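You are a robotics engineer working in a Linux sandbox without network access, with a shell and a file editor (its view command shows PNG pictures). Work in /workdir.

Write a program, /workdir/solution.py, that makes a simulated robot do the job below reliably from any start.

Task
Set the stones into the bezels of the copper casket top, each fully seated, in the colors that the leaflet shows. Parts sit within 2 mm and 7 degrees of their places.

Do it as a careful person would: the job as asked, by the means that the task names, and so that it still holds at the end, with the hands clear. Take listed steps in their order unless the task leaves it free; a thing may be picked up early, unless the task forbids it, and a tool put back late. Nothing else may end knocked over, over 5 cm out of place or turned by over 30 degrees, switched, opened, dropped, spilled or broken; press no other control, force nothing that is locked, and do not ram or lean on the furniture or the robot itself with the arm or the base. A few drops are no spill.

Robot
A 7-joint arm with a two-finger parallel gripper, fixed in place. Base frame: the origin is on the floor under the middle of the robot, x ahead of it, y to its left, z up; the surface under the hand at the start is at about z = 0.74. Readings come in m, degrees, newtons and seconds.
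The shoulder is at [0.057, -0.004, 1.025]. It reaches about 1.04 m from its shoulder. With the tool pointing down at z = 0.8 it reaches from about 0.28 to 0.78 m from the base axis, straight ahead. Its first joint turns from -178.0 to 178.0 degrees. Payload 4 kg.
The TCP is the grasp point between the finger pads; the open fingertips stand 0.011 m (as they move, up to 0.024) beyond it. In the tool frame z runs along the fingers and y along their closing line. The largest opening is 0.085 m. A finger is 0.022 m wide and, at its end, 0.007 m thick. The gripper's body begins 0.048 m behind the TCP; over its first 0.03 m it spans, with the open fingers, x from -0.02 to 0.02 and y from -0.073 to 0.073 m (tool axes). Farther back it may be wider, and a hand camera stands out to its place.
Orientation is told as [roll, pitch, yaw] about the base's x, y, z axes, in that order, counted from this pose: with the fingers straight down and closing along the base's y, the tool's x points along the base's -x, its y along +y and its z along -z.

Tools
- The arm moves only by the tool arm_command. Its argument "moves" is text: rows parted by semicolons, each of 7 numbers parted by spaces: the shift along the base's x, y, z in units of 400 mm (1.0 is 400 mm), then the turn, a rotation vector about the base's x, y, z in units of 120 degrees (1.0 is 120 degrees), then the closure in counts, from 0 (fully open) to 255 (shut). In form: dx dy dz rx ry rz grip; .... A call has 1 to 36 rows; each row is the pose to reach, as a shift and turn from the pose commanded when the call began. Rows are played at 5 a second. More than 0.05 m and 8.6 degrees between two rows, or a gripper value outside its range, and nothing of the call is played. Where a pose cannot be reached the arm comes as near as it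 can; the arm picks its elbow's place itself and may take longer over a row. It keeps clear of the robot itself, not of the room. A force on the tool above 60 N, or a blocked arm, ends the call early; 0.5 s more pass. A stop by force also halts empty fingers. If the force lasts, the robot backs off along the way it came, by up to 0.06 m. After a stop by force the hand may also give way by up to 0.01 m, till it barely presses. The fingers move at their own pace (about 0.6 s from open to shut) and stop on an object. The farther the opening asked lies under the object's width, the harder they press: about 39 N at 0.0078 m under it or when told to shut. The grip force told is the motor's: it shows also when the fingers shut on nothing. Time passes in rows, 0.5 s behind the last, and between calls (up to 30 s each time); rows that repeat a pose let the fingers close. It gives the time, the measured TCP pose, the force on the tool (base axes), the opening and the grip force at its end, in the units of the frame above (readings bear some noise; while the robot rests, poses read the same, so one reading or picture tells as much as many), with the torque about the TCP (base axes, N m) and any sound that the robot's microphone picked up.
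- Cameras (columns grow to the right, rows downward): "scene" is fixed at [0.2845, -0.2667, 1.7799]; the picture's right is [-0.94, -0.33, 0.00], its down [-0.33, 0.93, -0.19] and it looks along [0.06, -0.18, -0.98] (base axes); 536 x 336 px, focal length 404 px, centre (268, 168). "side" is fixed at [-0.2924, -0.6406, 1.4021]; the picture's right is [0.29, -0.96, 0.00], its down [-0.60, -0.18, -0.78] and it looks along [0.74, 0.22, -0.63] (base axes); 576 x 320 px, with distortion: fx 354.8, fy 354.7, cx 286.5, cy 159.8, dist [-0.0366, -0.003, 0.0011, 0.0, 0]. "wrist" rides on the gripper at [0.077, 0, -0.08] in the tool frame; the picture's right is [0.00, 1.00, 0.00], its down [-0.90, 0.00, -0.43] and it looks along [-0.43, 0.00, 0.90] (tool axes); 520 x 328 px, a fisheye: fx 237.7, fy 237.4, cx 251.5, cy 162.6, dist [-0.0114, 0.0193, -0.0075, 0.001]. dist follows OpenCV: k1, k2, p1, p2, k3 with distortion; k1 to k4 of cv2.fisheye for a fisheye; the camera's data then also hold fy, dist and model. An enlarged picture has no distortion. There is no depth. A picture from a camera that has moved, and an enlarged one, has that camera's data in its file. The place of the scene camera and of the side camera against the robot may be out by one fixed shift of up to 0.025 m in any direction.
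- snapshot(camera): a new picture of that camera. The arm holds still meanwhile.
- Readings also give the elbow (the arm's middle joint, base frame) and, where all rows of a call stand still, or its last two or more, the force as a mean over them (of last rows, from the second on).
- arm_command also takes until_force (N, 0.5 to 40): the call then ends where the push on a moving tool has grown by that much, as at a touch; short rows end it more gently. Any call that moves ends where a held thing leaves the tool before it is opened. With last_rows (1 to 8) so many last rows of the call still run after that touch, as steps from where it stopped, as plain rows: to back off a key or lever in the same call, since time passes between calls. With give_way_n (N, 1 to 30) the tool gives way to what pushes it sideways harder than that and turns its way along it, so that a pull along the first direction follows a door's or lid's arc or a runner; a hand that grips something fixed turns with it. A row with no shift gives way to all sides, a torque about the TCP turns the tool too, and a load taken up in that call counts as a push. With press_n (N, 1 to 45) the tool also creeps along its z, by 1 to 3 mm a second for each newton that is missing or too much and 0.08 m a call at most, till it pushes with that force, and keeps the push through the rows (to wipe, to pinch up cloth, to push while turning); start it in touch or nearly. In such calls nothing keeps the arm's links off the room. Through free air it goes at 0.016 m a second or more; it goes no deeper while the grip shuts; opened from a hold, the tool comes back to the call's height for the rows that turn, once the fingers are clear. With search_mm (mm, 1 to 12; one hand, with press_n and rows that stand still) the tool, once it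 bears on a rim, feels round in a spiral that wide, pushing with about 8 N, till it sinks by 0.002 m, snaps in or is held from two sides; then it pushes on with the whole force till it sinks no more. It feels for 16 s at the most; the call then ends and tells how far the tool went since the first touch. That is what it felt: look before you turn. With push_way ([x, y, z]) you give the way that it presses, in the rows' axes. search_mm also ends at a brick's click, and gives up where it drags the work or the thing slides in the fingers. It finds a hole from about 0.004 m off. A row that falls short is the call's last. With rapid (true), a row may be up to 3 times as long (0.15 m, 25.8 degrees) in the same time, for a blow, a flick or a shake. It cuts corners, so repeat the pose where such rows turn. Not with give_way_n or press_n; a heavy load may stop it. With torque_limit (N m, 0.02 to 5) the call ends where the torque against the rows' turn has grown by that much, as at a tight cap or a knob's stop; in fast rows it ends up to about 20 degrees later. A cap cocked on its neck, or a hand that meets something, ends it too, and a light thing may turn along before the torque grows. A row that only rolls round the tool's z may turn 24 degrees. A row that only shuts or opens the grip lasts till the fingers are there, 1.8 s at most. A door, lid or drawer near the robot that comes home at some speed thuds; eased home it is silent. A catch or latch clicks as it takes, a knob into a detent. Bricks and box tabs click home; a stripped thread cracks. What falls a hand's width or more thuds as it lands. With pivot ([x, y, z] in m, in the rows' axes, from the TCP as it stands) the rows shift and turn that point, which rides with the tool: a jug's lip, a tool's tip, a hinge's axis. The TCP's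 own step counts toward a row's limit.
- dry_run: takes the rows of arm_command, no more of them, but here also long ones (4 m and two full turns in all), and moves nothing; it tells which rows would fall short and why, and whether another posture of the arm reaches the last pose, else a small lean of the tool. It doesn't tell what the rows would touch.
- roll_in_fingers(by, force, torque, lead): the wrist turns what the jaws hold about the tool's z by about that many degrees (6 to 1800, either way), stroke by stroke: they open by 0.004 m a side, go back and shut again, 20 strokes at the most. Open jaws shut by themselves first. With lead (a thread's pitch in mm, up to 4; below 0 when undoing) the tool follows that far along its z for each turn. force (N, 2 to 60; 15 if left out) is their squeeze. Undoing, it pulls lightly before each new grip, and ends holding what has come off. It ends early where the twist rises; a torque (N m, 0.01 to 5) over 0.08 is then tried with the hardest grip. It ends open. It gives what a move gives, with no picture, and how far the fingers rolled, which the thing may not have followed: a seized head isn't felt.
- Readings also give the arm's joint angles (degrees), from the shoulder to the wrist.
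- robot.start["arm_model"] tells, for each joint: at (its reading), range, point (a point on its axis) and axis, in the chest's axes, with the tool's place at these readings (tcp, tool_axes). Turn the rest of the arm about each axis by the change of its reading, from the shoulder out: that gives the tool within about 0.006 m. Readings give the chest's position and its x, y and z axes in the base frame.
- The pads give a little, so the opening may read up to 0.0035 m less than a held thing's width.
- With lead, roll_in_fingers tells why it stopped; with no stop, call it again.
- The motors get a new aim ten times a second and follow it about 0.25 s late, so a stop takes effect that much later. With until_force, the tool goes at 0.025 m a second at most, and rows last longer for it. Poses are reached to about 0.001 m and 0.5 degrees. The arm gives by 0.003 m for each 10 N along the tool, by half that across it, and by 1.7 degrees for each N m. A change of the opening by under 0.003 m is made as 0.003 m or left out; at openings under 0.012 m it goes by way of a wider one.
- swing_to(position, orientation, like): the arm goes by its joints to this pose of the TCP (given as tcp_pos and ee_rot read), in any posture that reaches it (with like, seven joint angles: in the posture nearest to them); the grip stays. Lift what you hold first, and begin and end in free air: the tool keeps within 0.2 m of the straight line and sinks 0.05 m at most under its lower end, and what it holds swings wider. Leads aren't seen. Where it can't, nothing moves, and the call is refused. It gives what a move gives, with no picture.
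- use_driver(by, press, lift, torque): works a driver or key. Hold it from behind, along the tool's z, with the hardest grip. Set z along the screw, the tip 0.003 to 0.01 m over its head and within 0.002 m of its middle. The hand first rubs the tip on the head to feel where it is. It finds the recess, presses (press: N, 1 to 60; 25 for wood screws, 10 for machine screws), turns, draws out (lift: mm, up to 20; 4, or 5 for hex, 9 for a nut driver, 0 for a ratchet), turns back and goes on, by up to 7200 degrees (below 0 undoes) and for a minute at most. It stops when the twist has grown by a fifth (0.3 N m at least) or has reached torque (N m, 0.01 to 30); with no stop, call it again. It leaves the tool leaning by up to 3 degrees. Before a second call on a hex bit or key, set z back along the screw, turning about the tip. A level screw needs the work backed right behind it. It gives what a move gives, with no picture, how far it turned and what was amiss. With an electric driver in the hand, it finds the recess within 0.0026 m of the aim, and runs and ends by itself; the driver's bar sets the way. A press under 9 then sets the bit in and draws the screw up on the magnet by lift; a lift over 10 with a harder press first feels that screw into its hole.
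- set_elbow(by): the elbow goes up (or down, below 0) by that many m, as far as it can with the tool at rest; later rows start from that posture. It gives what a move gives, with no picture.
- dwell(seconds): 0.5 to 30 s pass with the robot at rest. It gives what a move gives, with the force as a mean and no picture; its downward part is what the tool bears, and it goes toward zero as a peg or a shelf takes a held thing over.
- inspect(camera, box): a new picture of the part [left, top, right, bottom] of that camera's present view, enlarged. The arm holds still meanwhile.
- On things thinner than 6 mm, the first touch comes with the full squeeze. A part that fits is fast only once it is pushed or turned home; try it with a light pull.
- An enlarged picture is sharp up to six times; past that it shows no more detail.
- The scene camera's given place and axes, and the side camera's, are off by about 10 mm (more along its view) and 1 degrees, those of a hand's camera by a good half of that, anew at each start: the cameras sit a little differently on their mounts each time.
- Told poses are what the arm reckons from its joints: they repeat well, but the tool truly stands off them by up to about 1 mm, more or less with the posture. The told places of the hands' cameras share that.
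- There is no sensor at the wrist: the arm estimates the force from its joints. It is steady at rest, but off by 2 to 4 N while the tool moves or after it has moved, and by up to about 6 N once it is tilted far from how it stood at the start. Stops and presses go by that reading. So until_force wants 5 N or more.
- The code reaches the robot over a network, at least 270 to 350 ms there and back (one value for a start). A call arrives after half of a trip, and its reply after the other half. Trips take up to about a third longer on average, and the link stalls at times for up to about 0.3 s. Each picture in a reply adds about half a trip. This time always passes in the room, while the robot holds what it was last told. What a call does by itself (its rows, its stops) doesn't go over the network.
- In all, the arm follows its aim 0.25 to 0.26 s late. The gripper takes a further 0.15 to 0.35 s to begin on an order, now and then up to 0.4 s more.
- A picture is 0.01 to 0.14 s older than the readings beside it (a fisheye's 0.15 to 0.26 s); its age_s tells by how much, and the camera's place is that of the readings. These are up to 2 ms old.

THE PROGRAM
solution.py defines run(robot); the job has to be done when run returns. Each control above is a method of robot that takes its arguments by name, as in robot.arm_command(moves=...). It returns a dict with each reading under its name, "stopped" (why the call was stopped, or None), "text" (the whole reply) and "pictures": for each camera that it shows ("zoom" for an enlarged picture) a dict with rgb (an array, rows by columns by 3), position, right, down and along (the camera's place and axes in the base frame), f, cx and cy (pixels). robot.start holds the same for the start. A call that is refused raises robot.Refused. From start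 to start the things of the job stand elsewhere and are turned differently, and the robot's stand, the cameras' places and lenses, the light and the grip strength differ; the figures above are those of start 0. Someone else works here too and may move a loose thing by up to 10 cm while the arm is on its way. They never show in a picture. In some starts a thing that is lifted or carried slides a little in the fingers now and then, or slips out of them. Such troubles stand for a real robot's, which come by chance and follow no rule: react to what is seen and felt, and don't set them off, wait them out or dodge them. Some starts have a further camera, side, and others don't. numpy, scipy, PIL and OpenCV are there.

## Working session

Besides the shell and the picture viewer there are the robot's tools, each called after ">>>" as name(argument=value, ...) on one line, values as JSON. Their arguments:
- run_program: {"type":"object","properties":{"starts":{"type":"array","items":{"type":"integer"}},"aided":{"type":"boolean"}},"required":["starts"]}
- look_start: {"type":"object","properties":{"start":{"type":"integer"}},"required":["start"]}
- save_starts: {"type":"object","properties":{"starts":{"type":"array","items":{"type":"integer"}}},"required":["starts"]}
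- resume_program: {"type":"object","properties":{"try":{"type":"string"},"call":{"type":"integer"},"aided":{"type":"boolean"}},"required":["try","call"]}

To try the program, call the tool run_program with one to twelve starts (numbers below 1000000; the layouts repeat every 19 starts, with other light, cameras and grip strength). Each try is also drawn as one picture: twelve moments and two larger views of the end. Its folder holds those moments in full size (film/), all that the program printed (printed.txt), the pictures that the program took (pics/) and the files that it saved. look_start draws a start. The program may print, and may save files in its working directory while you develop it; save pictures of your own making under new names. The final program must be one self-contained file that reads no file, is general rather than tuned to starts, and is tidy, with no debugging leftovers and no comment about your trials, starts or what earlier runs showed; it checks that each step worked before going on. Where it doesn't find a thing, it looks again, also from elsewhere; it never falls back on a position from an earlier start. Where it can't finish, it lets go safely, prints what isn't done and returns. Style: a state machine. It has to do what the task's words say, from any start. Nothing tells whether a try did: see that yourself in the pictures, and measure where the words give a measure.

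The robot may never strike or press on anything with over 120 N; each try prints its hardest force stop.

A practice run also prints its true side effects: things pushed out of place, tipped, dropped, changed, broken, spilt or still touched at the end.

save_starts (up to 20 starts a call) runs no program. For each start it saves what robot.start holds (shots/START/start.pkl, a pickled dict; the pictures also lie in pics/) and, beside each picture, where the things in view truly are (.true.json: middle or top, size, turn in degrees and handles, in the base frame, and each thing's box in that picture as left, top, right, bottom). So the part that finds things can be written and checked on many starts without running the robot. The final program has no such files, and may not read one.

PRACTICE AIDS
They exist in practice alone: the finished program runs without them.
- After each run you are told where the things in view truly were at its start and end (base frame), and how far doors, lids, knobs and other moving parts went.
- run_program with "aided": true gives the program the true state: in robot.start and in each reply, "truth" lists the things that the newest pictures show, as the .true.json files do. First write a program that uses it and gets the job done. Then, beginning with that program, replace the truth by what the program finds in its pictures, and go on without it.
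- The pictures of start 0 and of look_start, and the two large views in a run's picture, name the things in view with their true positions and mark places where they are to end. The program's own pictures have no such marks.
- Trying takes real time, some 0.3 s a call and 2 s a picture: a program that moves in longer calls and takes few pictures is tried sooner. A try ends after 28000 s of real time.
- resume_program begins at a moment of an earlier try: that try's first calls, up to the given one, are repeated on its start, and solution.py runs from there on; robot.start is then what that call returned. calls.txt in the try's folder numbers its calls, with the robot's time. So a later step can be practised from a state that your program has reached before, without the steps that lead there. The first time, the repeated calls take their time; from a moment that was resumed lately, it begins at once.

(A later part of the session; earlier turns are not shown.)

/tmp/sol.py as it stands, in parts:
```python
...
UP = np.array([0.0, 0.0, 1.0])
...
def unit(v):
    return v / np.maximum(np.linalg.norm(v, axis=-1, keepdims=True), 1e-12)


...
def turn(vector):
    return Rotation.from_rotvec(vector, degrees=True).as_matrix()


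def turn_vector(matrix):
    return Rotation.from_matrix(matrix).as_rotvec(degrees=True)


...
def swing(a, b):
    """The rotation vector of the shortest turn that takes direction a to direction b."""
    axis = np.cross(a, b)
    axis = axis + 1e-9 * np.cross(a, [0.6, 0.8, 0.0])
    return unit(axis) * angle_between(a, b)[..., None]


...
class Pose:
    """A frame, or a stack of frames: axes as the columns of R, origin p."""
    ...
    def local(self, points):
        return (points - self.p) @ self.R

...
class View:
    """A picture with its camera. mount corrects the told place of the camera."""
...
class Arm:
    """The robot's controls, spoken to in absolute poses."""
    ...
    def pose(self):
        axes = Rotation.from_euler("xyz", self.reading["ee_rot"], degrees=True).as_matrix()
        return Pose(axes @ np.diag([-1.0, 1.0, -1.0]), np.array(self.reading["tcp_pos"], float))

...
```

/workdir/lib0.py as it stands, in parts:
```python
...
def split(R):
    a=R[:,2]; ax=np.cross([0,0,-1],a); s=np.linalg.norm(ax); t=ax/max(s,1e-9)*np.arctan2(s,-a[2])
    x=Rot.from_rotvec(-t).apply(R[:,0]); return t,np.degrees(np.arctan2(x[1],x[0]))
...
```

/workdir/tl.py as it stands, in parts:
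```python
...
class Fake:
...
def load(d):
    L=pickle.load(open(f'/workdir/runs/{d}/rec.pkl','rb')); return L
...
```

```bash
cd /workdir && python3 an.py 015
```

```text
== 015_start13
89 151 plan>choose 
89 156 look>plan tilt 90 yaw 155.6 [ 234.9 -774. 749.7] T[pur d[-0.1 -0. 0.7] yaw 156 tilt 90] 1 fits, best lead ('0.69', '1.06') purple
93 156 plan>approach c27.6 w31 firm 0 pick -22,-0/8 -> PUT -22,0/-56 tilt 90 drop 1.1 
108 193 look>plan tilt 92 yaw 32.9 [ 17.2 -625.3 749.9] T[pur d[ 0.2 -0.3 0.9] yaw 33 tilt 90] 1 fits, best lead ('0.66', '0.90') purple
112 193 plan>approach c16.4 w17 firm 1 pick -8,-2/-54 -> PUT 0,50/-73 tilt 40 drop 7.1 
125 226 look>plan tilt 91 yaw 33.3 [ 220.4 -305.7 750. ] T[pur d[0.4 0.3 1. ] yaw 33 tilt 90] 1 fits, best lead ('0.55', '1.06') purple
130 226 plan>approach c16.1 w17 firm 1 pick 7,-1/-84 -> PUT 0,50/-97 tilt 40 drop 6.9 
133 235 grasp>choose w 24.4 f 0 
141 243 plan>approach c17.3 w34 firm 1 pick -15,0/4 -> PUT -15,0/3 tilt 0 drop 1.1 
144 253 grasp>choose w 42.4 f 0 
147 253 choose>look purple [ 745. -256. 758.] r0.73 setbacks 1 
152 258 plan>approach c13.4 w24 firm 0 pick -22,0/65 -> PUT -23,-0/64 tilt 0 drop 1.1 
156 268 grasp>choose w 31.6 f 0 
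159 268 choose>look purple [ 220. -307. 749.] r0.35 setbacks 1 
159 275 look>plan tilt 92 yaw 32.6 [ 220. -305.5 750. ] T[pur d[-0. 0.5 1. ] yaw 33 tilt 90] 1 fits, best lead ('0.80', '0.83') purple
163 275 plan>approach c16.2 w17 firm 1 pick 7,-2/-85 -> PUT 0,50/-83 tilt 40 drop 7.0 
166 287 grasp>choose w 24.4 f 0 
169 287 choose>look purple [ 288. -718. 758.] r0.75 setbacks 1 
177 302 grasp>choose w 27.6 f 0 
180 302 choose>look purple [ 288. -718. 758.] r0.75 setbacks 2 
184 307 plan>choose 
184 307 choose>look purple [ 221. -305. 749.] r0.35 setbacks 2 
184 314 look>plan tilt 91 yaw 32.6 [ 220. -305.5 749.9] T[pur d[-0. 0.5 0.9] yaw 33 tilt 90] 1 fits, best lead ('0.78', '0.85') purple
188 314 plan>approach c16.3 w17 firm 1 pick -0,1/95 -> PUT -0,-50/83 tilt 40 drop 6.5 
192 323 grasp>choose w 24.4 f 0 
200 330 plan>approach c12.6 w18 firm 1 pick 0,-0/78 -> PUT -0,0/57 tilt 0 drop 1.1 
201 335 approach>grasp tilt 0 yaw 46.2 [ 691.2 -279.2 757.9] T[gre d[-0.8 -0.2 0.9] yaw 46 tilt 0] adj2.17
204 340 grasp>choose w 26.4 f 0 
207 340 choose>look green [ 692. -279. 758.] r0.69 setbacks 1 
213 346 plan>approach c12.6 w18 firm 1 pick 7,0/-102 -> PUT 7,0/42 tilt 0 drop 1.1 
216 360 grasp>choose w 26.4 f 0 
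219 360 choose>look green [ 692. -279. 758.] r0.69 setbacks 2 
225 366 plan>approach c12.3 w18 firm 1 pick -0,-1/-102 -> PUT -0,0/42 tilt 0 drop 1.1 
241 392 choose>look purple [ 745. -256. 758.] r0.73 setbacks 2 
245 397 plan>approach c13.3 w24 firm 0 pick -22,0/-56 -> PUT -22,0/-43 tilt 0 drop 1.1 
276 450 choose>look purple [ 221. -305. 749.] r0.35 setbacks 3 
276 456 look>plan tilt 92 yaw 32.7 [ 219.9 -305.4 750. ] T[pur d[-0.1 0.6 1. ] yaw 33 tilt 90] 1 fits, best lead ('0.79', '0.85') purple
280 456 plan>approach c16.7 w17 firm 1 pick 0,2/95 -> PUT -0,-50/-85 tilt 40 drop 6.5 
314 517 choose>look purple [ 288. -718. 758.] r0.75 setbacks 3 
318 523 plan>approach c11.9 w20 firm 1 pick -15,-0/16 -> PUT -15,-0/-70 tilt 0 drop 1.1 
380 631 aim>insert dheld [-1. -0.4 0. ] [-0. 0.1 0.3] casket [ 426.3 -422.6] -137.5 out-0.54 adj2.67
397 661 aim>insert dheld [-1.5 -0.7 -0. ] [-0. 0.1 -0.1] casket [ 427.1 -422.9] -137.2 out-0.69 adj2.95
420 704 look>plan tilt 175 yaw -36.5 [ 602. -397.1 749.8] T[blu d[ 0. -0.1 1.8] yaw 53 tilt 180] 1 fits, best lead ('0.86', '0.67') blue
424 704 plan>approach c25.4 w18 firm 1 pick 35,1/88 -> PUT -60,0/3 tilt 90 drop 1.8 
439 738 look>plan tilt 89 yaw -69.1 [713.7 -33.2 750.4] T[blu d[ 0.7 -1.2 1.4] yaw 0 tilt 90] 1 fits, best lead ('0.24', '1.55') blue
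444 738 plan>approach c15.6 w18 firm 1 pick 6,3/3 -> PUT -60,0/5 tilt 23 drop 2.2 
 STOP None ['row 6 (row 6: joint 7 at its end (1 is at the shoulder); short by 0.009 m and 6.0 degrees)']
459 776 look EXC Blocked()
 STOP None ['row 3 (row 3: joint 7 at its end (1 is at the shoulder); short by 0.008 m and 0.0 degrees)']
463 777 after_block>survey 
464 789 survey>choose --bbrr boards 2 spots 214 
510 877 look>plan tilt 134 yaw -155.2 [ 134. -680.6 749.5] T[red d[ 1. -0.6 0.5] yaw 29 tilt 134] 4 fits, best lead ('1.67', '0.96') red
517 877 plan>approach c22.6 w18 firm 1 pick 6,-5/-66 -> PUT -38,0/2 tilt 90 drop 1.1 
532 908 look>plan tilt 95 yaw -1.4 [ 47. -521.2 749.3] T[red d[1. 0.8 0.3] yaw 89 tilt 90] 1 fits, best lead ('0.85', '0.72') red
537 908 plan>approach c14.5 w18 firm 1 pick 27,-1/0 -> PUT -60,0/3 tilt 8 drop 1.9 
571 971 choose>look blue [ 11. -623. 749.] r0.63 setbacks 1 
589 1013 inspect>None  n 21 max [0.74, 1.03, 1.18]
cpu 43
se max 0.67 adj max 2.95 left -0.8..0.4
== 015_start31
69 119 plan>approach c13.5 w24 firm 0 pick -30,-0/-34 -> PUT -30,-0/-44 tilt 0 drop 1.1 
121 201 plan>approach c15.1 w28 firm 0 pick -8,0/26 -> PUT -8,-0/-62 tilt 0 drop 1.1 
156 265 plan>approach c14.0 w24 firm 0 pick -37,-0/-44 -> PUT -37,-0/-71 tilt 0 drop 1.1 
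 STOP stopped in row 4: the held thing left the tool; the commanded pose is now the measured one []
163 279 put_down EXC Slipped()
165 281 after_slip>survey 
166 294 survey>choose ----bbggggprr boards 2 spots 168 
180 305 plan>approach c13.1 w21 firm 0 pick -30,-0/-30 -> PUT -30,0/-56 tilt 0 drop 1.1 
205 356 insert>release err [0.3 0.5 1.1] F [1.0, -0.1, 0.7] 
222 385 insert>aim err [ 1.4 0.5 14.1] F [0.9, -0.1, -2.6] se5.94
226 385 aim>insert dheld [0.8 0.2 0. ] [ 0. -0. 0.1] casket [ 355.7 -494.5] -130.8 out1.10 adj3.21
245 416 aim>insert dheld [ 0.7 -0.2 0. ] [-0. -0. -0.2] casket [ 355.3 -494.7] -130.5 out0.97 adj3.28
285 491 release>choose filled True T[gre d[-0.5 0.2 1. ] yaw 25 tilt 0] se1.70
288 501 press>choose 
291 516 look>plan tilt 0 yaw 68.0 [ 155.7 -728.3 757.9] T[red d[-0.3 -0.3 0.9] yaw 68 tilt 0] 7 fits, best lead ('1.47', '1.33') red
332 580 look>plan tilt 91 yaw -161.6 [ 663.2 -239.9 749.8] T[blu d[-0.8 0.1 0.8] yaw 14 tilt 90] 4 fits, best lead ('0.66', '0.67') blue
339 580 plan>approach c15.0 w18 firm 1 pick 8,-0/58 -> PUT -60,0/-2 tilt 23 drop 1.0 
369 640 insert>release err [ 0.5 -0.2 1.7] F [0.5, -0.7, -0.3] se0.41
375 656 look>plan tilt 136 yaw -131.0 [ 724.2 -287.8 749.5] T[red d[ 0.2 -0.8 0.5] yaw -43 tilt 134] 4 fits, best lead ('1.09', '1.04') red
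382 656 plan>approach c22.7 w18 firm 1 pick -14,2/71 -> PUT -60,0/-2 tilt 90 drop 2.3 
397 689 look>plan tilt 135 yaw 74.8 [ 682.9 -141.7 749.6] T[red d[-1.1 0.3 0.6] yaw -105 tilt 134] 1 fits, best lead ('1.24', '0.62') red
402 689 plan>approach c22.3 w18 firm 1 pick 7,-1/-2 -> PUT -38,0/-2 tilt 90 drop 1.1 
417 722 look>plan tilt 94 yaw -2.4 [ 80.1 -559.5 749.2] T[red d[0.1 0.5 0.2] yaw 179 tilt 90] 1 fits, best lead ('0.67', '0.79') red
422 722 plan>approach c14.1 w18 firm 1 pick 19,-1/-4 -> PUT -60,0/-4 tilt 15 drop 1.7 
454 790 inspect>None s n 16 max [0.79, 0.93, 0.95]
cpu 30
se max 1.70 adj max 3.28 left -0.8..1.7
== 015_start35
95 169 grasp>choose w 28.1 f 0 
114 196 release>choose filled True T[pur d[ 1.7 -0.4 1.7] yaw 6 tilt 0] se0.98
117 202 look>plan tilt 89 yaw -108.9 [ 747.6 -333.2 750.6] T[pur d[ 0.6 -0.2 1.6] yaw -109 tilt 90] 1 fits, best lead ('0.31', '1.12') purple
121 202 plan>approach c24.3 w27 firm 0 pick -30,0/-54 -> PUT -30,-0/0 tilt 89 drop 1.2 
135 233 look>plan tilt 90 yaw 0.6 [590.1 -0.8 750.2] T[pur d[1.1 0.2 1.2] yaw 1 tilt 90] 1 fits, best lead ('0.28', '1.55') purple
139 233 plan>approach c16.5 w17 firm 1 pick 8,-0/1 -> PUT -0,50/-99 tilt 40 drop 7.1 
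171 295 choose>look purple [ 296. -683. 759.] r0.72 setbacks 1 
171 298 look>survey 
173 312 survey>choose --bbggggprr boards 2 spots 202 
249 432 insert>release err [-0.3 0. 1.1] F [-0.2, -1.1, 0.7] 
308 540 look>plan tilt 95 yaw -124.0 [ 568.1 -328.1 748.9] T[red d[ 0.1 0.9 -0.1] yaw -144 tilt 90] 1 fits, best lead ('1.25', '0.87') red
312 540 plan>approach c14.8 w18 firm 1 pick 27,-0/-87 -> PUT -60,-0/6 tilt 8 drop 1.2 
358 636 release>choose filled True T[blu d[-1. -0.8 1.7] yaw 42 tilt 0] se0.90
361 642 inspect>None s n 16 max [0.63, 0.63, 0.78]
cpu 25
se max 0.98 adj max 1.74 left -0.8..1.1
== 015_start37
18 42 survey>feel_table ---bbggggppppprry boards 2 spots 204 
47 88 look>survey 
51 102 survey>choose ---bbggggppppprr boards 2 spots 200 
61 125 look>plan tilt 0 yaw 85.6 [607.5 270.4 757.6] T[pur d[ 0.5 -0.6 0.6] yaw 85 tilt 0] 10 fits, best lead ('0.37', '1.24') purple
102 184 look>plan tilt 93 yaw 66.0 [ 738.9 -401.9 748.3] T[pur d[-0.1 0.1 -0.7] yaw 66 tilt 90] 1 fits, best lead ('1.94', '0.63') purple
106 184 plan>approach c28.2 w31 firm 0 pick -37,0/53 -> PUT -41,0/-4 tilt 91 drop 1.0 
120 215 look>plan tilt 88 yaw -62.0 [ 397.5 -496.1 749.5] T[pur d[0.5 0.9 0.5] yaw -63 tilt 90] 1 fits, best lead ('0.30', '0.99') purple
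125 215 plan>approach c16.4 w17 firm 1 pick 7,2/-7 -> PUT 0,50/-104 tilt 40 drop 7.2 
138 247 look>plan tilt 92 yaw -124.6 [ 349.1 -174.1 749.7] T[pur d[ 0.1 -0.1 0.7] yaw -125 tilt 90] 1 fits, best lead ('0.74', '1.20') purple
143 247 plan>approach c16.4 w17 firm 1 pick 7,2/86 -> PUT 0,-50/93 tilt 40 drop 7.1 
191 344 look>plan tilt 173 yaw 20.0 [ 562.3 -498.5 748.5] T[pur d[-0.7 -0.5 0.5] yaw 19 tilt 180] 1 fits, best lead ('0.92', '0.77') purple
196 344 plan>approach c25.1 w20 firm 1 pick 29,-7/-113 -> PUT -60,0/-5 tilt 90 drop 1.1 
212 382 look>survey 
215 396 survey>choose ---bbggggprr boards 2 spots 206 
225 409 look>plan tilt 90 yaw -150.2 [ 451.7 -514.1 749.6] T[pur d[0.7 0.9 0.6] yaw -150 tilt 90] 1 fits, best lead ('0.39', '1.38') purple
229 409 plan>approach c16.2 w17 firm 1 pick -7,0/-98 -> PUT -0,-50/105 tilt 40 drop 7.0 
272 486 aim>insert dheld [ 0.1 -0.3 0. ] [-0. 0. 0.] casket [597.5 -76.1] -92.4 out0.28 adj3.23
307 547 aim>insert dheld [-0.1 -0.1 0. ] [-0. 0. 0.4] casket [598.9 -76.1] -92.2 out-0.00 adj2.90
360 641 insert>aim err [ 0.1 -0.1 17. ] F [-2.4, -1.9, 0.2] se2.28
368 650 release>choose filled True T[blu d[0.1 0.4 0.7] yaw -93 tilt 0] NOTRACK se0.31
403 718 insert>aim err [ 0.3 0.2 17.2] F [-1.9, -2.3, 1.5] se2.18
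414 738 inspect>None s n 21 max [0.94, 0.97, 1.48]
cpu 30
se max 0.78 adj max 3.23 left -0.6..0.2
```

```bash
cd /workdir && cat > calls.py <<'E'
import sys,pickle,numpy as np
np.set_printoptions(suppress=True,precision=1,linewidth=220)
L=pickle.load(open(f'/workdir/runs/{sys.argv[1]}/rec.pkl','rb'))
for rng in sys.argv[2:]:
    a,b=map(int,rng.split('-'))
    for n in range(a,b+1):
        k,kw,r=L[n]
        if k!='arm_command' or isinstance(r,str): print(n,k); continue
        rows=kw['moves'].split(';'); last=np.array(rows[-1].split(),float)
        print(n,'t%.0f'%r['t'],len(rows),'rows d',last[:3]*400,'g',int(last[6]),{a:b for a,b in kw.items() if a!='moves'},'->',np.array(r['tcp_pos'])*1000,'F',r['ft_force'],'w%.1f'%(r['grip_width']*1000),(r['stopped'] or '')[:60],*(['J',r['joint angles']] if len(rows)>12 else []))
    print()
E
python3 calls.py 015_start13 133-135 144-146 156-158 177-179 204-206; python3 calls.py 015_start35 95-97
```

```text
133 t232 1 rows d [ 1.3  0.5 -9.9] g 180 {} -> [ 215.2 -308.   793.5] F [-1.6, -0.2, 2.0] w24.4 
134 t234 5 rows d [  3.    1.2 -24.8] g 180 {'until_force': 7.0} -> [ 218.4 -306.4  767.9] F [-1.6, -0.7, 3.5] w24.4 
135 t235 3 rows d [-3.9 -1.5 31.1] g 180 {} -> [ 214.4 -307.6  799.8] F [-0.7, -1.2, 0.1] w24.4 

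144 t250 1 rows d [ 1.7 -1.2 -9.7] g 129 {} -> [ 741.  -253.6  799.6] F [-1.5, -1.6, 2.6] w42.4 
145 t252 5 rows d [  6.3  -1.9 -24.1] g 129 {'until_force': 7.0} -> [ 746.9 -255.5  775. ] F [-0.3, -1.2, 2.3] w42.4 
146 t253 3 rows d [-8.4  2.8 30.1] g 129 {} -> [ 738.3 -252.7  805.3] F [0.0, -0.7, -1.1] w42.4 

156 t264 1 rows d [ 2.3  2.5 -9.3] g 160 {} -> [ 732.8 -268.4  797.8] F [-1.5, -1.4, 3.0] w31.6 
157 t266 5 rows d [  6.9   6.6 -23.1] g 160 {'until_force': 7.0} -> [ 740.  -261.7  775.1] F [0.7, -1.9, 3.6] w31.6 
158 t268 3 rows d [-8.9 -8.9 29.6] g 160 {} -> [ 730.5 -270.6  803.7] F [0.2, 0.3, -1.4] w31.6 

177 t299 1 rows d [ 1.1 -1.9 -9.6] g 171 {} -> [ 288.  -713.1  803.6] F [-1.2, 0.0, 1.2] w27.6 
178 t301 5 rows d [  3.6  -5.4 -24.1] g 171 {'until_force': 7.0} -> [ 291.  -718.5  778.4] F [-0.9, -1.6, 2.0] w27.6 
179 t302 3 rows d [-5.3  7.9 30.3] g 171 {} -> [ 286.2 -710.1  808.4] F [-1.1, -0.9, 0.6] w27.6 

204 t336 1 rows d [ -0.7  -0.2 -10.2] g 176 {} -> [ 692.6 -277.2  798.4] F [-0.6, -1.6, 0.4] w26.4 
205 t338 5 rows d [  0.1   0.1 -25. ] g 176 {'until_force': 7.0} -> [ 692.6 -277.2  773.2] F [0.3, -0.1, 3.0] w26.4 
206 t340 3 rows d [-0.   0.1 32. ] g 176 {} -> [ 692.7 -276.9  804.8] F [-1.2, -1.2, -0.8] w26.4 

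95 t162 1 rows d [  1.2  -0.7 -10.4] g 171 {} -> [ 293.5 -680.7  805.4] F [-0.5, -1.3, -1.3] w28.1 
96 t164 5 rows d [  2.7  -2.4 -23.7] g 171 {'until_force': 7.0} -> [ 296.4 -682.8  781.7] F [1.1, -2.4, 0.2] w28.1 
97 t166 2 rows d [0. 0. 0.] g 255 {} -> [ 296.5 -682.9  781.9] F [1.7, -1.8, 0.0] w0.0 
```

```bash
cd /workdir && cat > t9.py <<'E'
exec(open('tl.py').read())
for run in sys.argv[1:]:
    L=load(run); a=Arm(Fake(L[0][2])); D=[]; cmd=a.pose; E=[]
    for n,(k,kw,r) in enumerate(L[1:],1):
        if isinstance(r,str): continue
        if k=='swing_to': a.reading=r; cmd=a.pose
        if k=='arm_command':
            a.reading=r; last=np.array(kw['moves'].split(';')[-1].split(),float)
            cmd=Pose(turn(last[3:6]*120)@cmd.R,cmd.p+last[:3]*0.4)
            if r['stopped'] or 'out of reach' in r['text']: cmd=a.pose
            E.append((n,len(kw['moves'].split(';')),(a.pose.p-cmd.p)*1000,turn_vector(a.pose.R@cmd.R.T)))
        if k=='inspect':
            D.append((n,(np.array(r['pictures']['zoom']['position'])-(a.pose@a.told_camera).p)*1000)); keys=list(r)
    d=np.array([np.linalg.norm(x[1]) for x in D]); print(run,keys,'pic-reading pct',np.percentile(d,[50,90,99,100]),[(x[0],x[1].round(1)) for x in D if np.linalg.norm(x[1])>1.5][:8])
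    e=np.array([np.linalg.norm(x[2]) for x in E]); print('meas-cmd',np.percentile(e,[50,90,99,100]),'rot',np.percentile([np.linalg.norm(x[3]) for x in E],[50,90,99,100]))
    if run=='015_start13':
        for x in E:
            if 116<x[0]<147: print(*x)
E
python3 t9.py 015_start13 015_start31 015_start35 015_start37; python3 calls.py 015_start13 116-133
```

```text
015_start13 ['stopped', 'text', '2.16 times; it has an f, cx and cy of its own', 'truth', 'pictures'] pic-reading pct [0.9   1.424 1.838 2.19 ] [(7, array([ 0.8, -1.3, -0.3])), (8, array([ 0.9, -1.5, -0.4])), (9, array([ 0.9, -1.5, -0.5])), (13, array([ 0.9, -0.4, -1.3])), (31, array([ 1.3, -0.8, -0.3])), (40, array([ 1.5, -0.4,  0.1])), (160, array([ 1.4, -0.1, -0.7])), (203, array([ 0.5,  1.1, -1. ]))]
meas-cmd [0.713 1.304 3.122 5.735] rot [0.286 0.521 0.61  0.739]
117 2 [ 0.418  0.398 -0.24 ] [-0.606 -0.262  0.332]
118 18 [ 0.942 -0.395 -0.22 ] [-0.186 -0.364  0.136]
120 5 [ 0.665 -0.288  0.2  ] [-0.469 -0.222  0.038]
121 12 [0.289 0.12  2.419] [-0.256 -0.011  0.236]
122 2 [ 0.189 -0.28   3.319] [-0.398 -0.011  0.236]
123 6 [ 0.578 -0.088  0.037] [-0.398 -0.011  0.236]
124 3 [0.689 0.02  0.019] [-0.468 -0.082  0.236]
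126 11 [ 0.157 -0.11   0.103] [-0.486  0.087  0.073]
128 3 [ 0.233 -0.389 -0.241] [-0.329 -0.227  0.207]
131 6 [ 0.704  0.129 -0.096] [-0.251  0.018 -0.089]
133 1 [ 0.36  -0.357  0.501] [-0.1   -0.228  0.312]
134 5 [ 0.58   0.073 -0.304] [-0.155 -0.145  0.312]
135 3 [0.522 0.353 0.538] [-0.454  0.006 -0.12 ]
136 19 [ 0.559 -0.544 -0.094] [-0.054 -0.021  0.194]
139 7 [ 0.232 -0.244 -0.261] [-0.299 -0.372  0.256]
142 16 [ 0.253  0.256 -0.288] [ 0.091 -0.501  0.256]
144 1 [0.902 0.027 0.156] [ 0.152 -0.276  0.444]
145 5 [ 0.502 -0.014 -0.322] [ 0.152 -0.276  0.444]
146 3 [ 0.34  -0.038 -0.172] [ 0.185 -0.424  0.018]
015_start31 ['stopped', 'text', '2.16 times; it has an f, cx and cy of its own', 'truth', 'pictures'] pic-reading pct [1.088 1.503 2.04  2.179] [(8, array([-1.4,  0.4, -0.2])), (26, array([-1.2, -1.1, -0.3])), (59, array([-1.5, -0.3,  0.8])), (137, array([-0.9,  1. ,  0.7])), (171, array([-1.5, -0.8, -0.4])), (179, array([-1.6, -0.9, -0.1])), (196, array([-0.9,  1.4, -1.3])), (204, array([-0.5, -1.5,  0.1]))]
meas-cmd [0.705 1.248 5.069 6.193] rot [0.249 0.456 0.595 0.673]
015_start35 ['stopped', 'text', '2.16 times; it has an f, cx and cy of its own', 'truth', 'pictures'] pic-reading pct [0.584 1.187 1.514 1.527] [(10, array([1.4, 0.7, 0.1])), (11, array([1.4, 0.7, 0.1]))]
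meas-cmd [0.657 1.157 1.699 4.664] rot [0.28  0.501 0.612 0.755]
015_start37 ['stopped', 'text', '2.16 times; it has an f, cx and cy of its own', 'truth', 'pictures'] pic-reading pct [1.037 1.505 2.053 2.26 ] [(4, array([1.7, 0.7, 0.7])), (5, array([1.4, 0.6, 0.4])), (31, array([0.9, 0.7, 1.5])), (48, array([ 2. ,  0.5, -0.3])), (52, array([ 1.5, -1.2, -0.2])), (79, array([1. , 1.1, 0.1])), (175, array([ 1.5,  0.3, -0.1])), (195, array([-0.6,  1.5, -1.6]))]
meas-cmd [0.706 1.201 5.517 5.768] rot [0.286 0.492 0.6   0.643]
116 t204 6 rows d [ -2.   -1.2 -25.3] g 180 {'until_force': 7.0} -> [  20.3 -623.   770.8] F [-0.8, -0.5, 1.6] w25.2 
117 t205 2 rows d [0. 0. 0.] g 255 {} -> [  20.3 -623.   770.7] F [-0.8, -0.3, 1.3] w16.8 
118 t210 18 rows d [213.3 299.3  28. ] g 255 {} -> [ 234.1 -324.5  798.7] F [-0.9, 0.2, 3.6] w16.8  J [-46.2, 63.8, 18.5, 71.7, -3.5, 95.1, -71.6]
119 inspect
120 t212 5 rows d [ -0.5   0.8 -17. ] g 255 {'until_force': 8.0} -> [ 233.3 -323.6  782.1] F [-0.2, -0.9, 3.4] w16.8 
121 t215 12 rows d [  0.3  -0.1 -17.4] g 255 {'until_force': 6.0} -> [ 233.2 -323.3  766.9] F [-1.7, -0.6, 8.4] w16.8 
122 t217 2 rows d [0. 0. 0.] g 193 {} -> [ 233.1 -323.7  767.8] F [-1.8, -1.1, 6.2] w20.4 
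123 t220 6 rows d [ 12.  -11.9  14.1] g 193 {} -> [ 245.5 -335.4  778.6] F [-0.9, 0.3, 0.9] w20.4 
124 t221 3 rows d [ 0.4  0.2 21.7] g 193 {} -> [ 246.  -335.1  800.3] F [-0.6, 0.3, 1.7] w20.4 
125 dry_run
126 t224 11 rows d [10.5 78.3 48.8] g 75 {} -> [ 256.  -256.9  849.2] F [0.0, -1.2, -1.1] w60.4 
127 inspect
128 t226 3 rows d [-56.6 -81.2 -31. ] g 75 {} -> [ 199.5 -338.4  817.9] F [0.3, 1.4, 0.4] w60.4 
129 inspect
130 dry_run
131 t230 6 rows d [ 14.2  29.9 -15.2] g 180 {} -> [ 214.2 -308.   802.8] F [-0.8, -0.2, 0.7] w24.4 
132 inspect
133 t232 1 rows d [ 1.3  0.5 -9.9] g 180 {} -> [ 215.2 -308.   793.5] F [-1.6, -0.2, 2.0] w24.4 
```

```bash
cd /workdir && cat > t9.py <<'E'
exec(open('tl.py').read())
for run in sys.argv[1:]:
    L=load(run); a=Arm(Fake(L[0][2])); D=[]; cmd=a.pose; E=[]; clean=True; prev=None; G=[]
    for n,(k,kw,r) in enumerate(L[1:],1):
        if isinstance(r,str): continue
        if k=='swing_to': a.reading=r; cmd=a.pose
        if k=='arm_command':
            before=a.pose; a.reading=r; last=np.array(kw['moves'].split(';')[-1].split(),float)
            cmd=Pose(turn(last[3:6]*120)@cmd.R,cmd.p+last[:3]*0.4)
            if r['stopped'] or 'out of reach' in r['text']: cmd=a.pose
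            E.append(np.r_[(a.pose.p-cmd.p)*1000,turn_vector(a.pose.R@cmd.R.T)])
            if not last[:6].any(): G.append(np.r_[(a.pose.p-before.p)*1000,turn_vector(a.pose.R@before.R.T)])
        if k=='inspect':
            p=np.array(r['pictures']['zoom']['position']); D.append(np.r_[a.pose.local(p),cmd.local(p)]*1000)
    D=np.array(D); E=np.array(E); E=E[np.linalg.norm(E[:,:3],axis=1)<2]
    print(run,'told',a.told_camera.p*1000,'pic in meas',D[:,:3].mean(0),D[:,:3].std(0),'in cmd',D[:,3:].mean(0),D[:,3:].std(0))
    print('   meas-cmd mean',E.mean(0),'std',E.std(0),'still rows: std',np.median(np.abs(G),axis=0))
E
python3 t9.py 015_start13 015_start31 015_start35 015_start37; python3 - <<'E'
import pickle
L=pickle.load(open('/workdir/runs/015_start13/rec.pkl','rb'))
print(L[121][2]['text']); print(L[122][2]['text']); print(L[119][2]['text'][:600]); print([ (i,L[i][2]['text']) for i in range(459,463) if L[i][0]=='arm_command'][-1][1][:900])
E
```

```text
015_start13 told [ 76.36   -0.034 -80.433] pic in meas [ 77.052  -0.108 -80.085] [0.395 0.369 0.331] in cmd [ 76.895  -0.185 -79.974] [0.531 0.555 0.451]
   meas-cmd mean [ 0.096  0.229 -0.12   0.006 -0.036  0.007] std [0.489 0.438 0.422 0.215 0.178 0.175] still rows: std [0.1 0.1 0.1 0.  0.  0. ]
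015_start31 told [ 77.3  -0.5 -80.3] pic in meas [ 77.044   0.282 -80.155] [0.502 0.423 0.374] in cmd [ 77.01    0.293 -80.045] [0.696 0.674 0.584]
   meas-cmd mean [-0.039 -0.065 -0.131  0.016  0.015  0.032] std [0.475 0.458 0.407 0.165 0.168 0.167] still rows: std [0.1 0.1 0.1 0.  0.  0. ]
015_start35 told [ 76.86    0.2   -80.034] pic in meas [ 76.846  -0.127 -80.158] [0.338 0.42  0.365] in cmd [ 76.863  -0.134 -79.986] [0.579 0.624 0.426]
   meas-cmd mean [ 0.051  0.048 -0.199  0.    -0.    -0.006] std [0.51  0.392 0.356 0.191 0.193 0.183] still rows: std [0.1 0.1 0.1 0.  0.  0. ]
015_start37 told [ 76.4   0.4 -80.2] pic in meas [ 77.17    0.015 -80.161] [0.402 0.431 0.402] in cmd [ 77.219  -0.149 -80.14 ] [0.654 0.733 0.444]
   meas-cmd mean [ 0.162  0.172 -0.033 -0.007  0.018 -0.011] std [0.486 0.437 0.397 0.188 0.184 0.18 ] still rows: std [0.1  0.1  0.15 0.   0.   0.  ]
t: 215.4
tcp_pos: [0.2332, -0.3233, 0.7669]
ee_rot: [50.3, 0.0, 45.2]
ft_force: [-1.7, -0.6, 8.4]
moment: [0.03, -0.34, -0.09]
grip_width: 0.0168
grasp_force: 28.7
joint angles: [-46.2, 66.9, 18.3, 71.6, -4.1, 92.2, -71.7]
elbow: [0.324, -0.284, 1.1879]
joints allow a turn about the tool's z of: [140.0, -290.0]
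chest position: [0.0001, 0.0, 1.0248]
chest axes: [[1.0, 0.0, 0.0], [0.0, 1.0, -0.0001], [0.0, 0.0001, 1.0]]
t: 217.4
tcp_pos: [0.2331, -0.3237, 0.7678]
ee_rot: [50.2, 0.1, 45.2]
ft_force: [-1.8, -1.1, 6.2]
mean force: [-1.71, -0.97, 5.57]
moment: [0.01, -0.36, -0.16]
grip_width: 0.0204
grasp_force: 0.0
joint angles: [-46.2, 66.8, 18.3, 71.6, -4.1, 92.2, -71.7]
elbow: [0.324, -0.2839, 1.189]
joints allow a turn about the tool's z of: [140.0, -290.0]
chest position: [0.0001, -0.0001, 1.0248]
chest axes: [[1.0, 0.0, 0.0], [0.0, 1.0, 0.0], [0.0, 0.0, 1.0]]
1.78 times; it has an f, cx and cy of its own
t: 775.9
tcp_pos: [-0.0042, -0.6066, 0.8342]
ee_rot: [-3.2, -6.1, 51.5]
ft_force: [-1.7, -0.9, 2.7]
moment: [0.05, -0.22, -0.01]
grip_width: 0.06
grasp_force: 0.1
joint angles: [-71.7, 77.9, 92.0, 61.3, 97.1, -103.8, -175.3]
elbow: [0.178, -0.396, 1.1072]
out of reach, approached as far as the arm can: row 6 (row 6: joint 7 at its end (1 is at the shoulder); short by 0.009 m and 6.0 degrees)
joints allow a turn about the tool's z of: [0.0, -350.0]
chest position: [0.0001, -0.0001, 1.0248]
chest axes: [[1.0, 0.0, 0.0], [0.0, 1.0, 0.0], [0.0, 0.0, 1.0]]
```

```bash
cd /workdir && cat > t9.py <<'E'
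exec(open('tl.py').read())
for run in sys.argv[1:]:
    L=load(run); a=Arm(Fake(L[0][2])); D=[]; cmd=a.pose; E=[]; I=[]; same=[]; lastpic=None
    for n,(k,kw,r) in enumerate(L[1:],1):
        if isinstance(r,str): continue
        if k=='swing_to': a.reading=r; cmd=a.pose
        if k=='arm_command':
            before=a.pose; a.reading=r; rows=kw['moves'].split(';'); last=np.array(rows[-1].split(),float)
            cmd=Pose(turn(last[3:6]*120)@cmd.R,cmd.p+last[:3]*0.4)
            if r['stopped'] or 'out of reach' in r['text']: cmd=a.pose
            e=np.r_[(a.pose.p-cmd.p)*1000,turn_vector(a.pose.R@cmd.R.T)]
            if E and 0.003<np.linalg.norm(last[:3]*0.4)<0.03 and np.abs(e).max()<2 and np.abs(E[-1]).max()<2 and e.any() and E[-1].any(): I.append((e,E[-1]))
            E.append(e); lastpic=None
        if k=='inspect':
            p=np.array(r['pictures']['zoom']['position'])
            if lastpic is not None: same.append((p-lastpic)*1000)
            lastpic=p
            D.append(np.r_[a.pose.local(p),Pose(cmd.R,a.pose.p).local(p),Pose(a.pose.R,cmd.p).local(p),cmd.local(p),len(rows)/1000]*1000)
    D=np.array(D); I=np.array(I)
    print(run,'meas',D[:,:3].std(0),'measP cmdR',D[:,3:6].std(0),'cmdP measR',D[:,6:9].std(0),'cmd',D[:,9:12].std(0),'short moves meas',D[D[:,12]<5,:3].std(0))
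    print('  e',I[:,0].std(0),'de',(I[:,0]-I[:,1]).std(0),'same pose pics',np.abs(same).max(0))
E
python3 t9.py 015_start13 015_start31 015_start35 015_start37
```

```text
015_start13 meas [0.395 0.369 0.331] measP cmdR [0.447 0.438 0.378] cmdP measR [0.524 0.533 0.382] cmd [0.531 0.555 0.451] short moves meas [0.393 0.317 0.408]
  e [0.524 0.438 0.457 0.229 0.179 0.196] de [0.466 0.486 0.509 0.154 0.151 0.156] same pose pics [0.1 0.2 0.1]
015_start31 meas [0.502 0.423 0.374] measP cmdR [0.558 0.491 0.427] cmdP measR [0.623 0.602 0.574] cmd [0.696 0.674 0.584] short moves meas [0.507 0.343 0.443]
  e [0.464 0.455 0.446 0.179 0.183 0.178] de [0.473 0.437 0.495 0.194 0.221 0.176] same pose pics [0.3 0.1 0.1]
015_start35 meas [0.338 0.42  0.365] measP cmdR [0.425 0.549 0.408] cmdP measR [0.511 0.501 0.329] cmd [0.579 0.624 0.426] short moves meas [0.277 0.462 0.286]
  e [0.551 0.406 0.362 0.208 0.206 0.214] de [0.491 0.447 0.44  0.187 0.17  0.187] same pose pics [0.1 0.1 0.1]
015_start37 meas [0.402 0.431 0.402] measP cmdR [0.486 0.535 0.461] cmdP measR [0.598 0.626 0.399] cmd [0.654 0.733 0.444] short moves meas [0.339 0.332 0.332]
  e [0.485 0.476 0.423 0.211 0.19  0.197] de [0.436 0.458 0.558 0.157 0.163 0.165] same pose pics [0.3 0.4 0.5]
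```

```bash
cd /workdir && cat > t10.py <<'E'
exec(open('tl.py').read())
for run in sys.argv[1:]:
    L=load(run); a=Arm(Fake(L[0][2])); cmd=a.pose; lens=a.lens; D=[]
    K=np.array([[lens['f'],0,lens['cx']],[0,lens['fy'],lens['cy']],[0,0,1]]); dist=np.array(lens['dist'],float)
    for n,(k,kw,r) in enumerate(L[1:],1):
        if isinstance(r,str): continue
        if k=='swing_to': a.reading=r; cmd=a.pose
        if k=='arm_command':
            a.reading=r; rows=kw['moves'].split(';'); last=np.array(rows[-1].split(),float)
            cmd=Pose(turn(last[3:6]*120)@cmd.R,cmd.p+last[:3]*0.4)
            if r['stopped'] or 'out of reach' in r['text']: cmd=a.pose
            if run=='015_start13' and 458<n<468: print(n,(a.pose.p-cmd.p)*1000,r['joint angles'])
        if k=='inspect':
            v=View(r['pictures']['zoom']); b=np.array(kw['box'],float); c=(b[:2]+b[2:])/2
            ray=unit(np.r_[cv2.fisheye.undistortPoints(c[None,None],K,dist)[0,0],1]); 
            x=unit(np.cross([0,1,0],ray)); R2=np.c_[x,np.cross(ray,x),ray]; R1=turn(swing(UP,ray))
            x=unit(np.array([1,0,0])-ray*ray[0]); R3=np.c_[x,np.cross(ray,x),ray]
            D.append(np.r_[[turn_vector(((P@a.told_camera).R@R).T@v.told.R) for P in (a.pose,cmd) for R in (R1,R2,R3)]].ravel())
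    D=np.array(D); print(run,'\n',D.mean(0).reshape(-1,3).T,'\n',D.std(0).reshape(-1,3).T)
E
python3 t10.py 015_start13 015_start35
```

```text
460 [-0.163  0.062 -0.016] [-70.4, 51.1, 47.5, 77.8, 141.8, -67.6, -152.7]
462 [0. 0. 0.] [-71.7, 77.9, 92.0, 61.3, 97.1, -103.8, -175.3]
463 [0. 0. 0.] [-72.1, 78.0, 95.4, 59.8, 95.4, -107.1, -175.7]
464 [ 0.04  -0.115  0.351] [-39.5, 57.0, 116.4, 96.3, 105.8, -94.9, -123.3]
466 [ 0.537 -0.007  0.002] [-20.5, 59.4, 118.8, 96.2, 104.1, -97.9, -123.0]
015_start13 
 [[-3.565 -3.56  -3.568 -3.547 -3.542 -3.55 ]
 [-0.099 -0.094 -0.103 -0.175 -0.17  -0.179]
 [ 0.018 -0.003  0.036 -0.01  -0.03   0.008]] 
 [[12.228 12.216 12.238 12.204 12.191 12.213]
 [ 1.531  1.637  1.442  1.53   1.636  1.441]
 [ 0.061  0.417  0.363  0.184  0.443  0.411]]
015_start35 
 [[-1.786 -1.761 -1.807 -1.812 -1.787 -1.833]
 [-0.429 -0.428 -0.431 -0.417 -0.415 -0.418]
 [-0.011 -0.062  0.038 -0.003 -0.053  0.046]] 
 [[13.599 13.536 13.652 13.598 13.536 13.651]
 [ 3.046  3.333  2.788  3.02   3.306  2.762]
 [ 0.083  0.976  0.847  0.157  0.987  0.856]]
```

```bash
cd /workdir && sed -n '/^6[0-9] /,/^23[0-9] /p' runs/015_start31/log.txt | cut -c1-190; python3 calls.py 015_start31 158-165
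```

```text
60 108 insert>release err [-0.3 -0.2 -0.2] F [-0.2, 2.8, 6.9] 
62 111 release>choose filled True T[pur d[0.  0.5 1. ] yaw -40 tilt 0] se0.53
65 111 choose>look purple [ 269. -779.  757.] r0.81 setbacks 0 
65 119 look>plan tilt 0 yaw -138.5 [ 271.4 -777.9  757.9] T[pur d[0.4 0.1 0.9] yaw -138 tilt 0] fit(0.63,1.69)
69 119 plan>approach c13.5 w24 firm 0 pick -30,-0/-34 -> PUT -30,-0/-44 tilt 0 drop 1.1 
70 123 approach>grasp tilt 0 yaw -139.0 [ 271.5 -777.9  757.8] T[pur d[0.5 0.1 0.8] yaw -138 tilt 0] adj0.71
72 128 grasp>put_down w 20.8 f 24 
75 142 put_down>choose  
82 142 choose>look purple [  46. -594.  749.] r0.59 setbacks 0 
82 146 look>plan tilt 0 yaw -149.4 [  43.3 -595.6  748.9] T[pur d[ 0.3 -0.6  0.9] yaw -149 tilt 0] fit(0.60,1.56)
86 146 plan>approach c1.2 w20 firm 1 pick -0,-0/-57 -> bezel5 -0,0/-50 tilt 0 drop 21.1 
87 150 approach>grasp tilt 0 yaw -149.6 [  43.7 -595.6  748.8] T[pur d[ 0.7 -0.6  0.8] yaw -149 tilt 0] adj0.54
89 155 grasp>carry w 20.4 f 24 
93 158 aim>insert dheld [-0.1 -0.2 -0. ] [ 0.  -0.1 -0.2] casket [ 355.5 -494.3] -130.7 out0.36 adj0.35
94 164 insert>release err [ 0.2 -0.4 -0.2] F [-1.1, -0.2, 0.4] 
96 167 release>choose filled True T[pur d[ 0.5 -0.3  1. ] yaw -113 tilt 0] se0.16
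99 167 choose>look purple [  91. -475.  748.] r0.48 setbacks 0 
99 172 look>plan tilt 0 yaw 84.5 [  90.6 -476.7  748.9] T[pur d[0.6 0.3 0.9] yaw 84 tilt 0] fit(0.43,1.63)
103 172 plan>approach c1.1 w20 firm 1 pick -0,0/-9 -> bezel3 -0,0/-19 tilt 0 drop 21.1 
104 176 approach>grasp tilt 0 yaw 84.7 [  90.3 -476.6  748.9] T[pur d[0.3 0.4 0.9] yaw 84 tilt 0] adj0.36
106 181 grasp>carry w 20.4 f 24 
110 184 aim>insert dheld [ 0.4  0.1 -0.1] [-0.  -0.2  0.5] casket [ 355.  -494.3] -130.7 out0.35 adj0.81
111 190 insert>release err [-0.   0.   0.1] F [-0.5, 1.3, -0.1] 
113 193 release>choose filled True T[pur d[ 0.7 -0.5  1. ] yaw 103 tilt 0] se0.61
116 193 choose>look purple [ 664. -361.  757.] r0.70 setbacks 0 
116 201 look>plan tilt 0 yaw -49.6 [ 663.  -359.6  757.9] T[pur d[ 0.  -0.6  0.9] yaw -49 tilt 0] fit(0.44,1.46)
121 201 plan>approach c15.1 w28 firm 0 pick -8,0/26 -> PUT -8,-0/-62 tilt 0 drop 1.1 
122 208 approach>grasp tilt 0 yaw -48.7 [ 662.8 -359.3  758. ] T[pur d[-0.2 -0.3  1. ] yaw -49 tilt 0] adj0.53
124 213 grasp>put_down w 21.6 f 24 
127 229 put_down>choose  
134 229 choose>look purple [ 186. -384.  749.] r0.40 setbacks 0 
134 233 look>plan tilt 0 yaw -158.1 [ 189.6 -381.5  748.9] T[pur d[-0.4 -0.5  0.9] yaw -158 tilt 0] fit(0.56,0.99)
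138 233 plan>approach c1.2 w20 firm 1 pick 0,0/94 -> bezel4 -0,0/59 tilt 0 drop 21.1 
139 240 approach>grasp tilt 0 yaw -158.9 [ 189.4 -381.8  749. ] T[pur d[-0.6 -0.8  1. ] yaw -158 tilt 0] adj0.41
141 245 grasp>carry w 20.4 f 24 
145 248 aim>insert dheld [-0.2  0.  -0. ] [ 0.  -0.  -0.7] casket [ 354.9 -494.6] -130.7 out0.36 adj0.31
146 254 insert>release err [-0.3  0.   0.1] F [-0.8, -0.9, 0.5] 
148 257 release>choose filled True T[pur d[0.  0.1 1. ] yaw 176 tilt 0] se0.25
151 257 choose>look purple [ 171. -811.  757.] r0.82 setbacks 0 
151 265 look>plan tilt 0 yaw -155.8 [ 172.6 -810.3  757.9] T[pur d[-0.4 -0.3  0.9] yaw -155 tilt 0] fit(0.48,1.54)
156 265 plan>approach c14.0 w24 firm 0 pick -37,-0/-44 -> PUT -37,-0/-71 tilt 0 drop 1.1 
157 272 approach>grasp tilt 0 yaw -155.5 [ 173.6 -809.8  757.8] T[pur d[0.6 0.2 0.8] yaw -155 tilt 0] adj0.37
160 277 grasp>put_down w 19.2 f 24 
   STOP stopped in row 4: the held thing left the tool; the commanded pose is now the measured one []
163 279 put_down EXC Slipped()
165 281 after_slip>survey  
166 294 survey>choose ----bbggggprr boards 2 spots 168 
176 294 choose>look purple [ 171. -814.  758.] r0.82 setbacks 0 
176 305 look>plan tilt 0 yaw -126.9 [ 172.5 -813.3  757.8] T[pur d[-0.5 -0.3  0.8] yaw -127 tilt 0] fit(0.49,2.10)
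180 305 plan>approach c13.1 w21 firm 0 pick -30,-0/-30 -> PUT -30,0/-56 tilt 0 drop 1.1 
181 310 approach>grasp tilt 0 yaw -127.2 [ 173.3 -813.3  757.8] T[pur d[ 0.3 -0.3  0.8] yaw -127 tilt 0] adj0.67
183 315 grasp>put_down w 20.8 f 24 
186 329 put_down>choose  
193 329 choose>look purple [  11. -629.  749.] r0.63 setbacks 0 
193 333 look>plan tilt 0 yaw -165.7 [  10.6 -628.8  748.9] T[pur d[-0.4  0.2  0.9] yaw -165 tilt 0] fit(0.54,1.21)
197 333 plan>approach c1.2 w20 firm 1 pick -0,-0/-71 -> bezel2 -0,0/86 tilt 0 drop 21.1 
198 337 approach>grasp tilt 0 yaw -166.3 [  10.6 -629.   748.8] T[pur d[-0.4  0.   0.8] yaw -165 tilt 0] adj0.50
200 342 grasp>carry w 20.4 f 24 
204 350 aim>insert dheld [-0.3  0.1 -1.6] [ 0.   0.9 -0.7] casket [ 354.5 -494.5] -130.7 out1.30 adj0.66 adj0.45
205 356 insert>release err [0.3 0.5 1.1] F [1.0, -0.1, 0.7] 
207 359 release>choose filled True T[pur d[ 0.6 -0.5  1. ] yaw 32 tilt 0] se0.75
210 359 choose>look green [ 550. -445.  758.] r0.66 setbacks 0 
210 364 look>plan tilt 0 yaw 14.6 [ 551.3 -445.5  757.8] T[gre d[-0.7 -0.5  0.8] yaw 15 tilt 0] fit(0.68,1.18)
214 364 plan>approach c1.1 w18 firm 1 pick -0,0/65 -> bezel6 -0,0/-32 tilt 0 drop 21.1 
215 367 approach>grasp tilt 0 yaw 14.4 [ 550.9 -445.6  757.8] T[gre d[-1.1 -0.6  0.8] yaw 15 tilt 0] adj1.10
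217 372 grasp>carry w 17.5 f 24 
221 377 aim>insert dheld [0.6 0.1 1.9] [ 0.  -2.4 -1.4] casket [ 355.8 -494.5] -130.8 out1.83 adj0.84 adj0.61
222 385 insert>aim err [ 1.4  0.5 14.1] F [0.9, -0.1, -2.6] se5.94
226 385 aim>insert dheld [0.8 0.2 0. ] [ 0.  -0.   0.1] casket [ 355.7 -494.5] -130.8 out1.10 adj3.21
227 391 insert>release err [ 0.4 -0.1  0.3] F [0.4, 0.8, -1.3] 
229 394 release>choose filled True T[gre d[0.4 0.1 1. ] yaw -105 tilt 0] se0.09
232 394 choose>look green [ 208. -711.  758.] r0.73 setbacks 0 
158 t272 22 rows d [112.7  -4.8  10.6] g 160 {} -> [ 190.5 -783.   804.8] F [-0.2, -1.3, 1.3] w32.0  J [-62.8, 68.5, 18.7, 47.1, 19.7, 46.9, -70.5]
159 inspect
160 t274 1 rows d [-3.  -4.4 -8.7] g 160 {} -> [ 187.3 -787.6  796.3] F [0.2, -1.0, 1.4] w32.0 
161 t276 5 rows d [ -8.6 -12.2 -20. ] g 160 {'until_force': 7.0} -> [ 179.1 -799.5  776.2] F [1.5, -1.1, -0.2] w32.0 
162 t277 2 rows d [0. 0. 0.] g 255 {} -> [ 178.9 -799.7  776.9] F [1.4, -1.0, 1.4] w19.2 
163 dry_run
164 t279 13 rows d [-158.1  175.3   16.6] g 255 {} -> [ 172.3 -794.   812.7] F [-0.1, 0.0, -0.4] w0.0 stopped in row 4: the held thing left the tool; the commande J [-64.7, 68.6, 18.7, 45.4, 18.9, 47.3, -68.7]
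165 t281 2 rows d [0. 0. 0.] g 165 {} -> [ 172.5 -794.   813.1] F [-0.3, -0.1, -0.6] w30.0 
```

```bash
cd /workdir && for r in 015_start13 015_start31; do python3 replay.py $r & done; wait; for r in 015_start35 015_start37; do python3 replay.py $r & done; wait
```

```text
130 cases
165 cases
112 cases
132 cases
```

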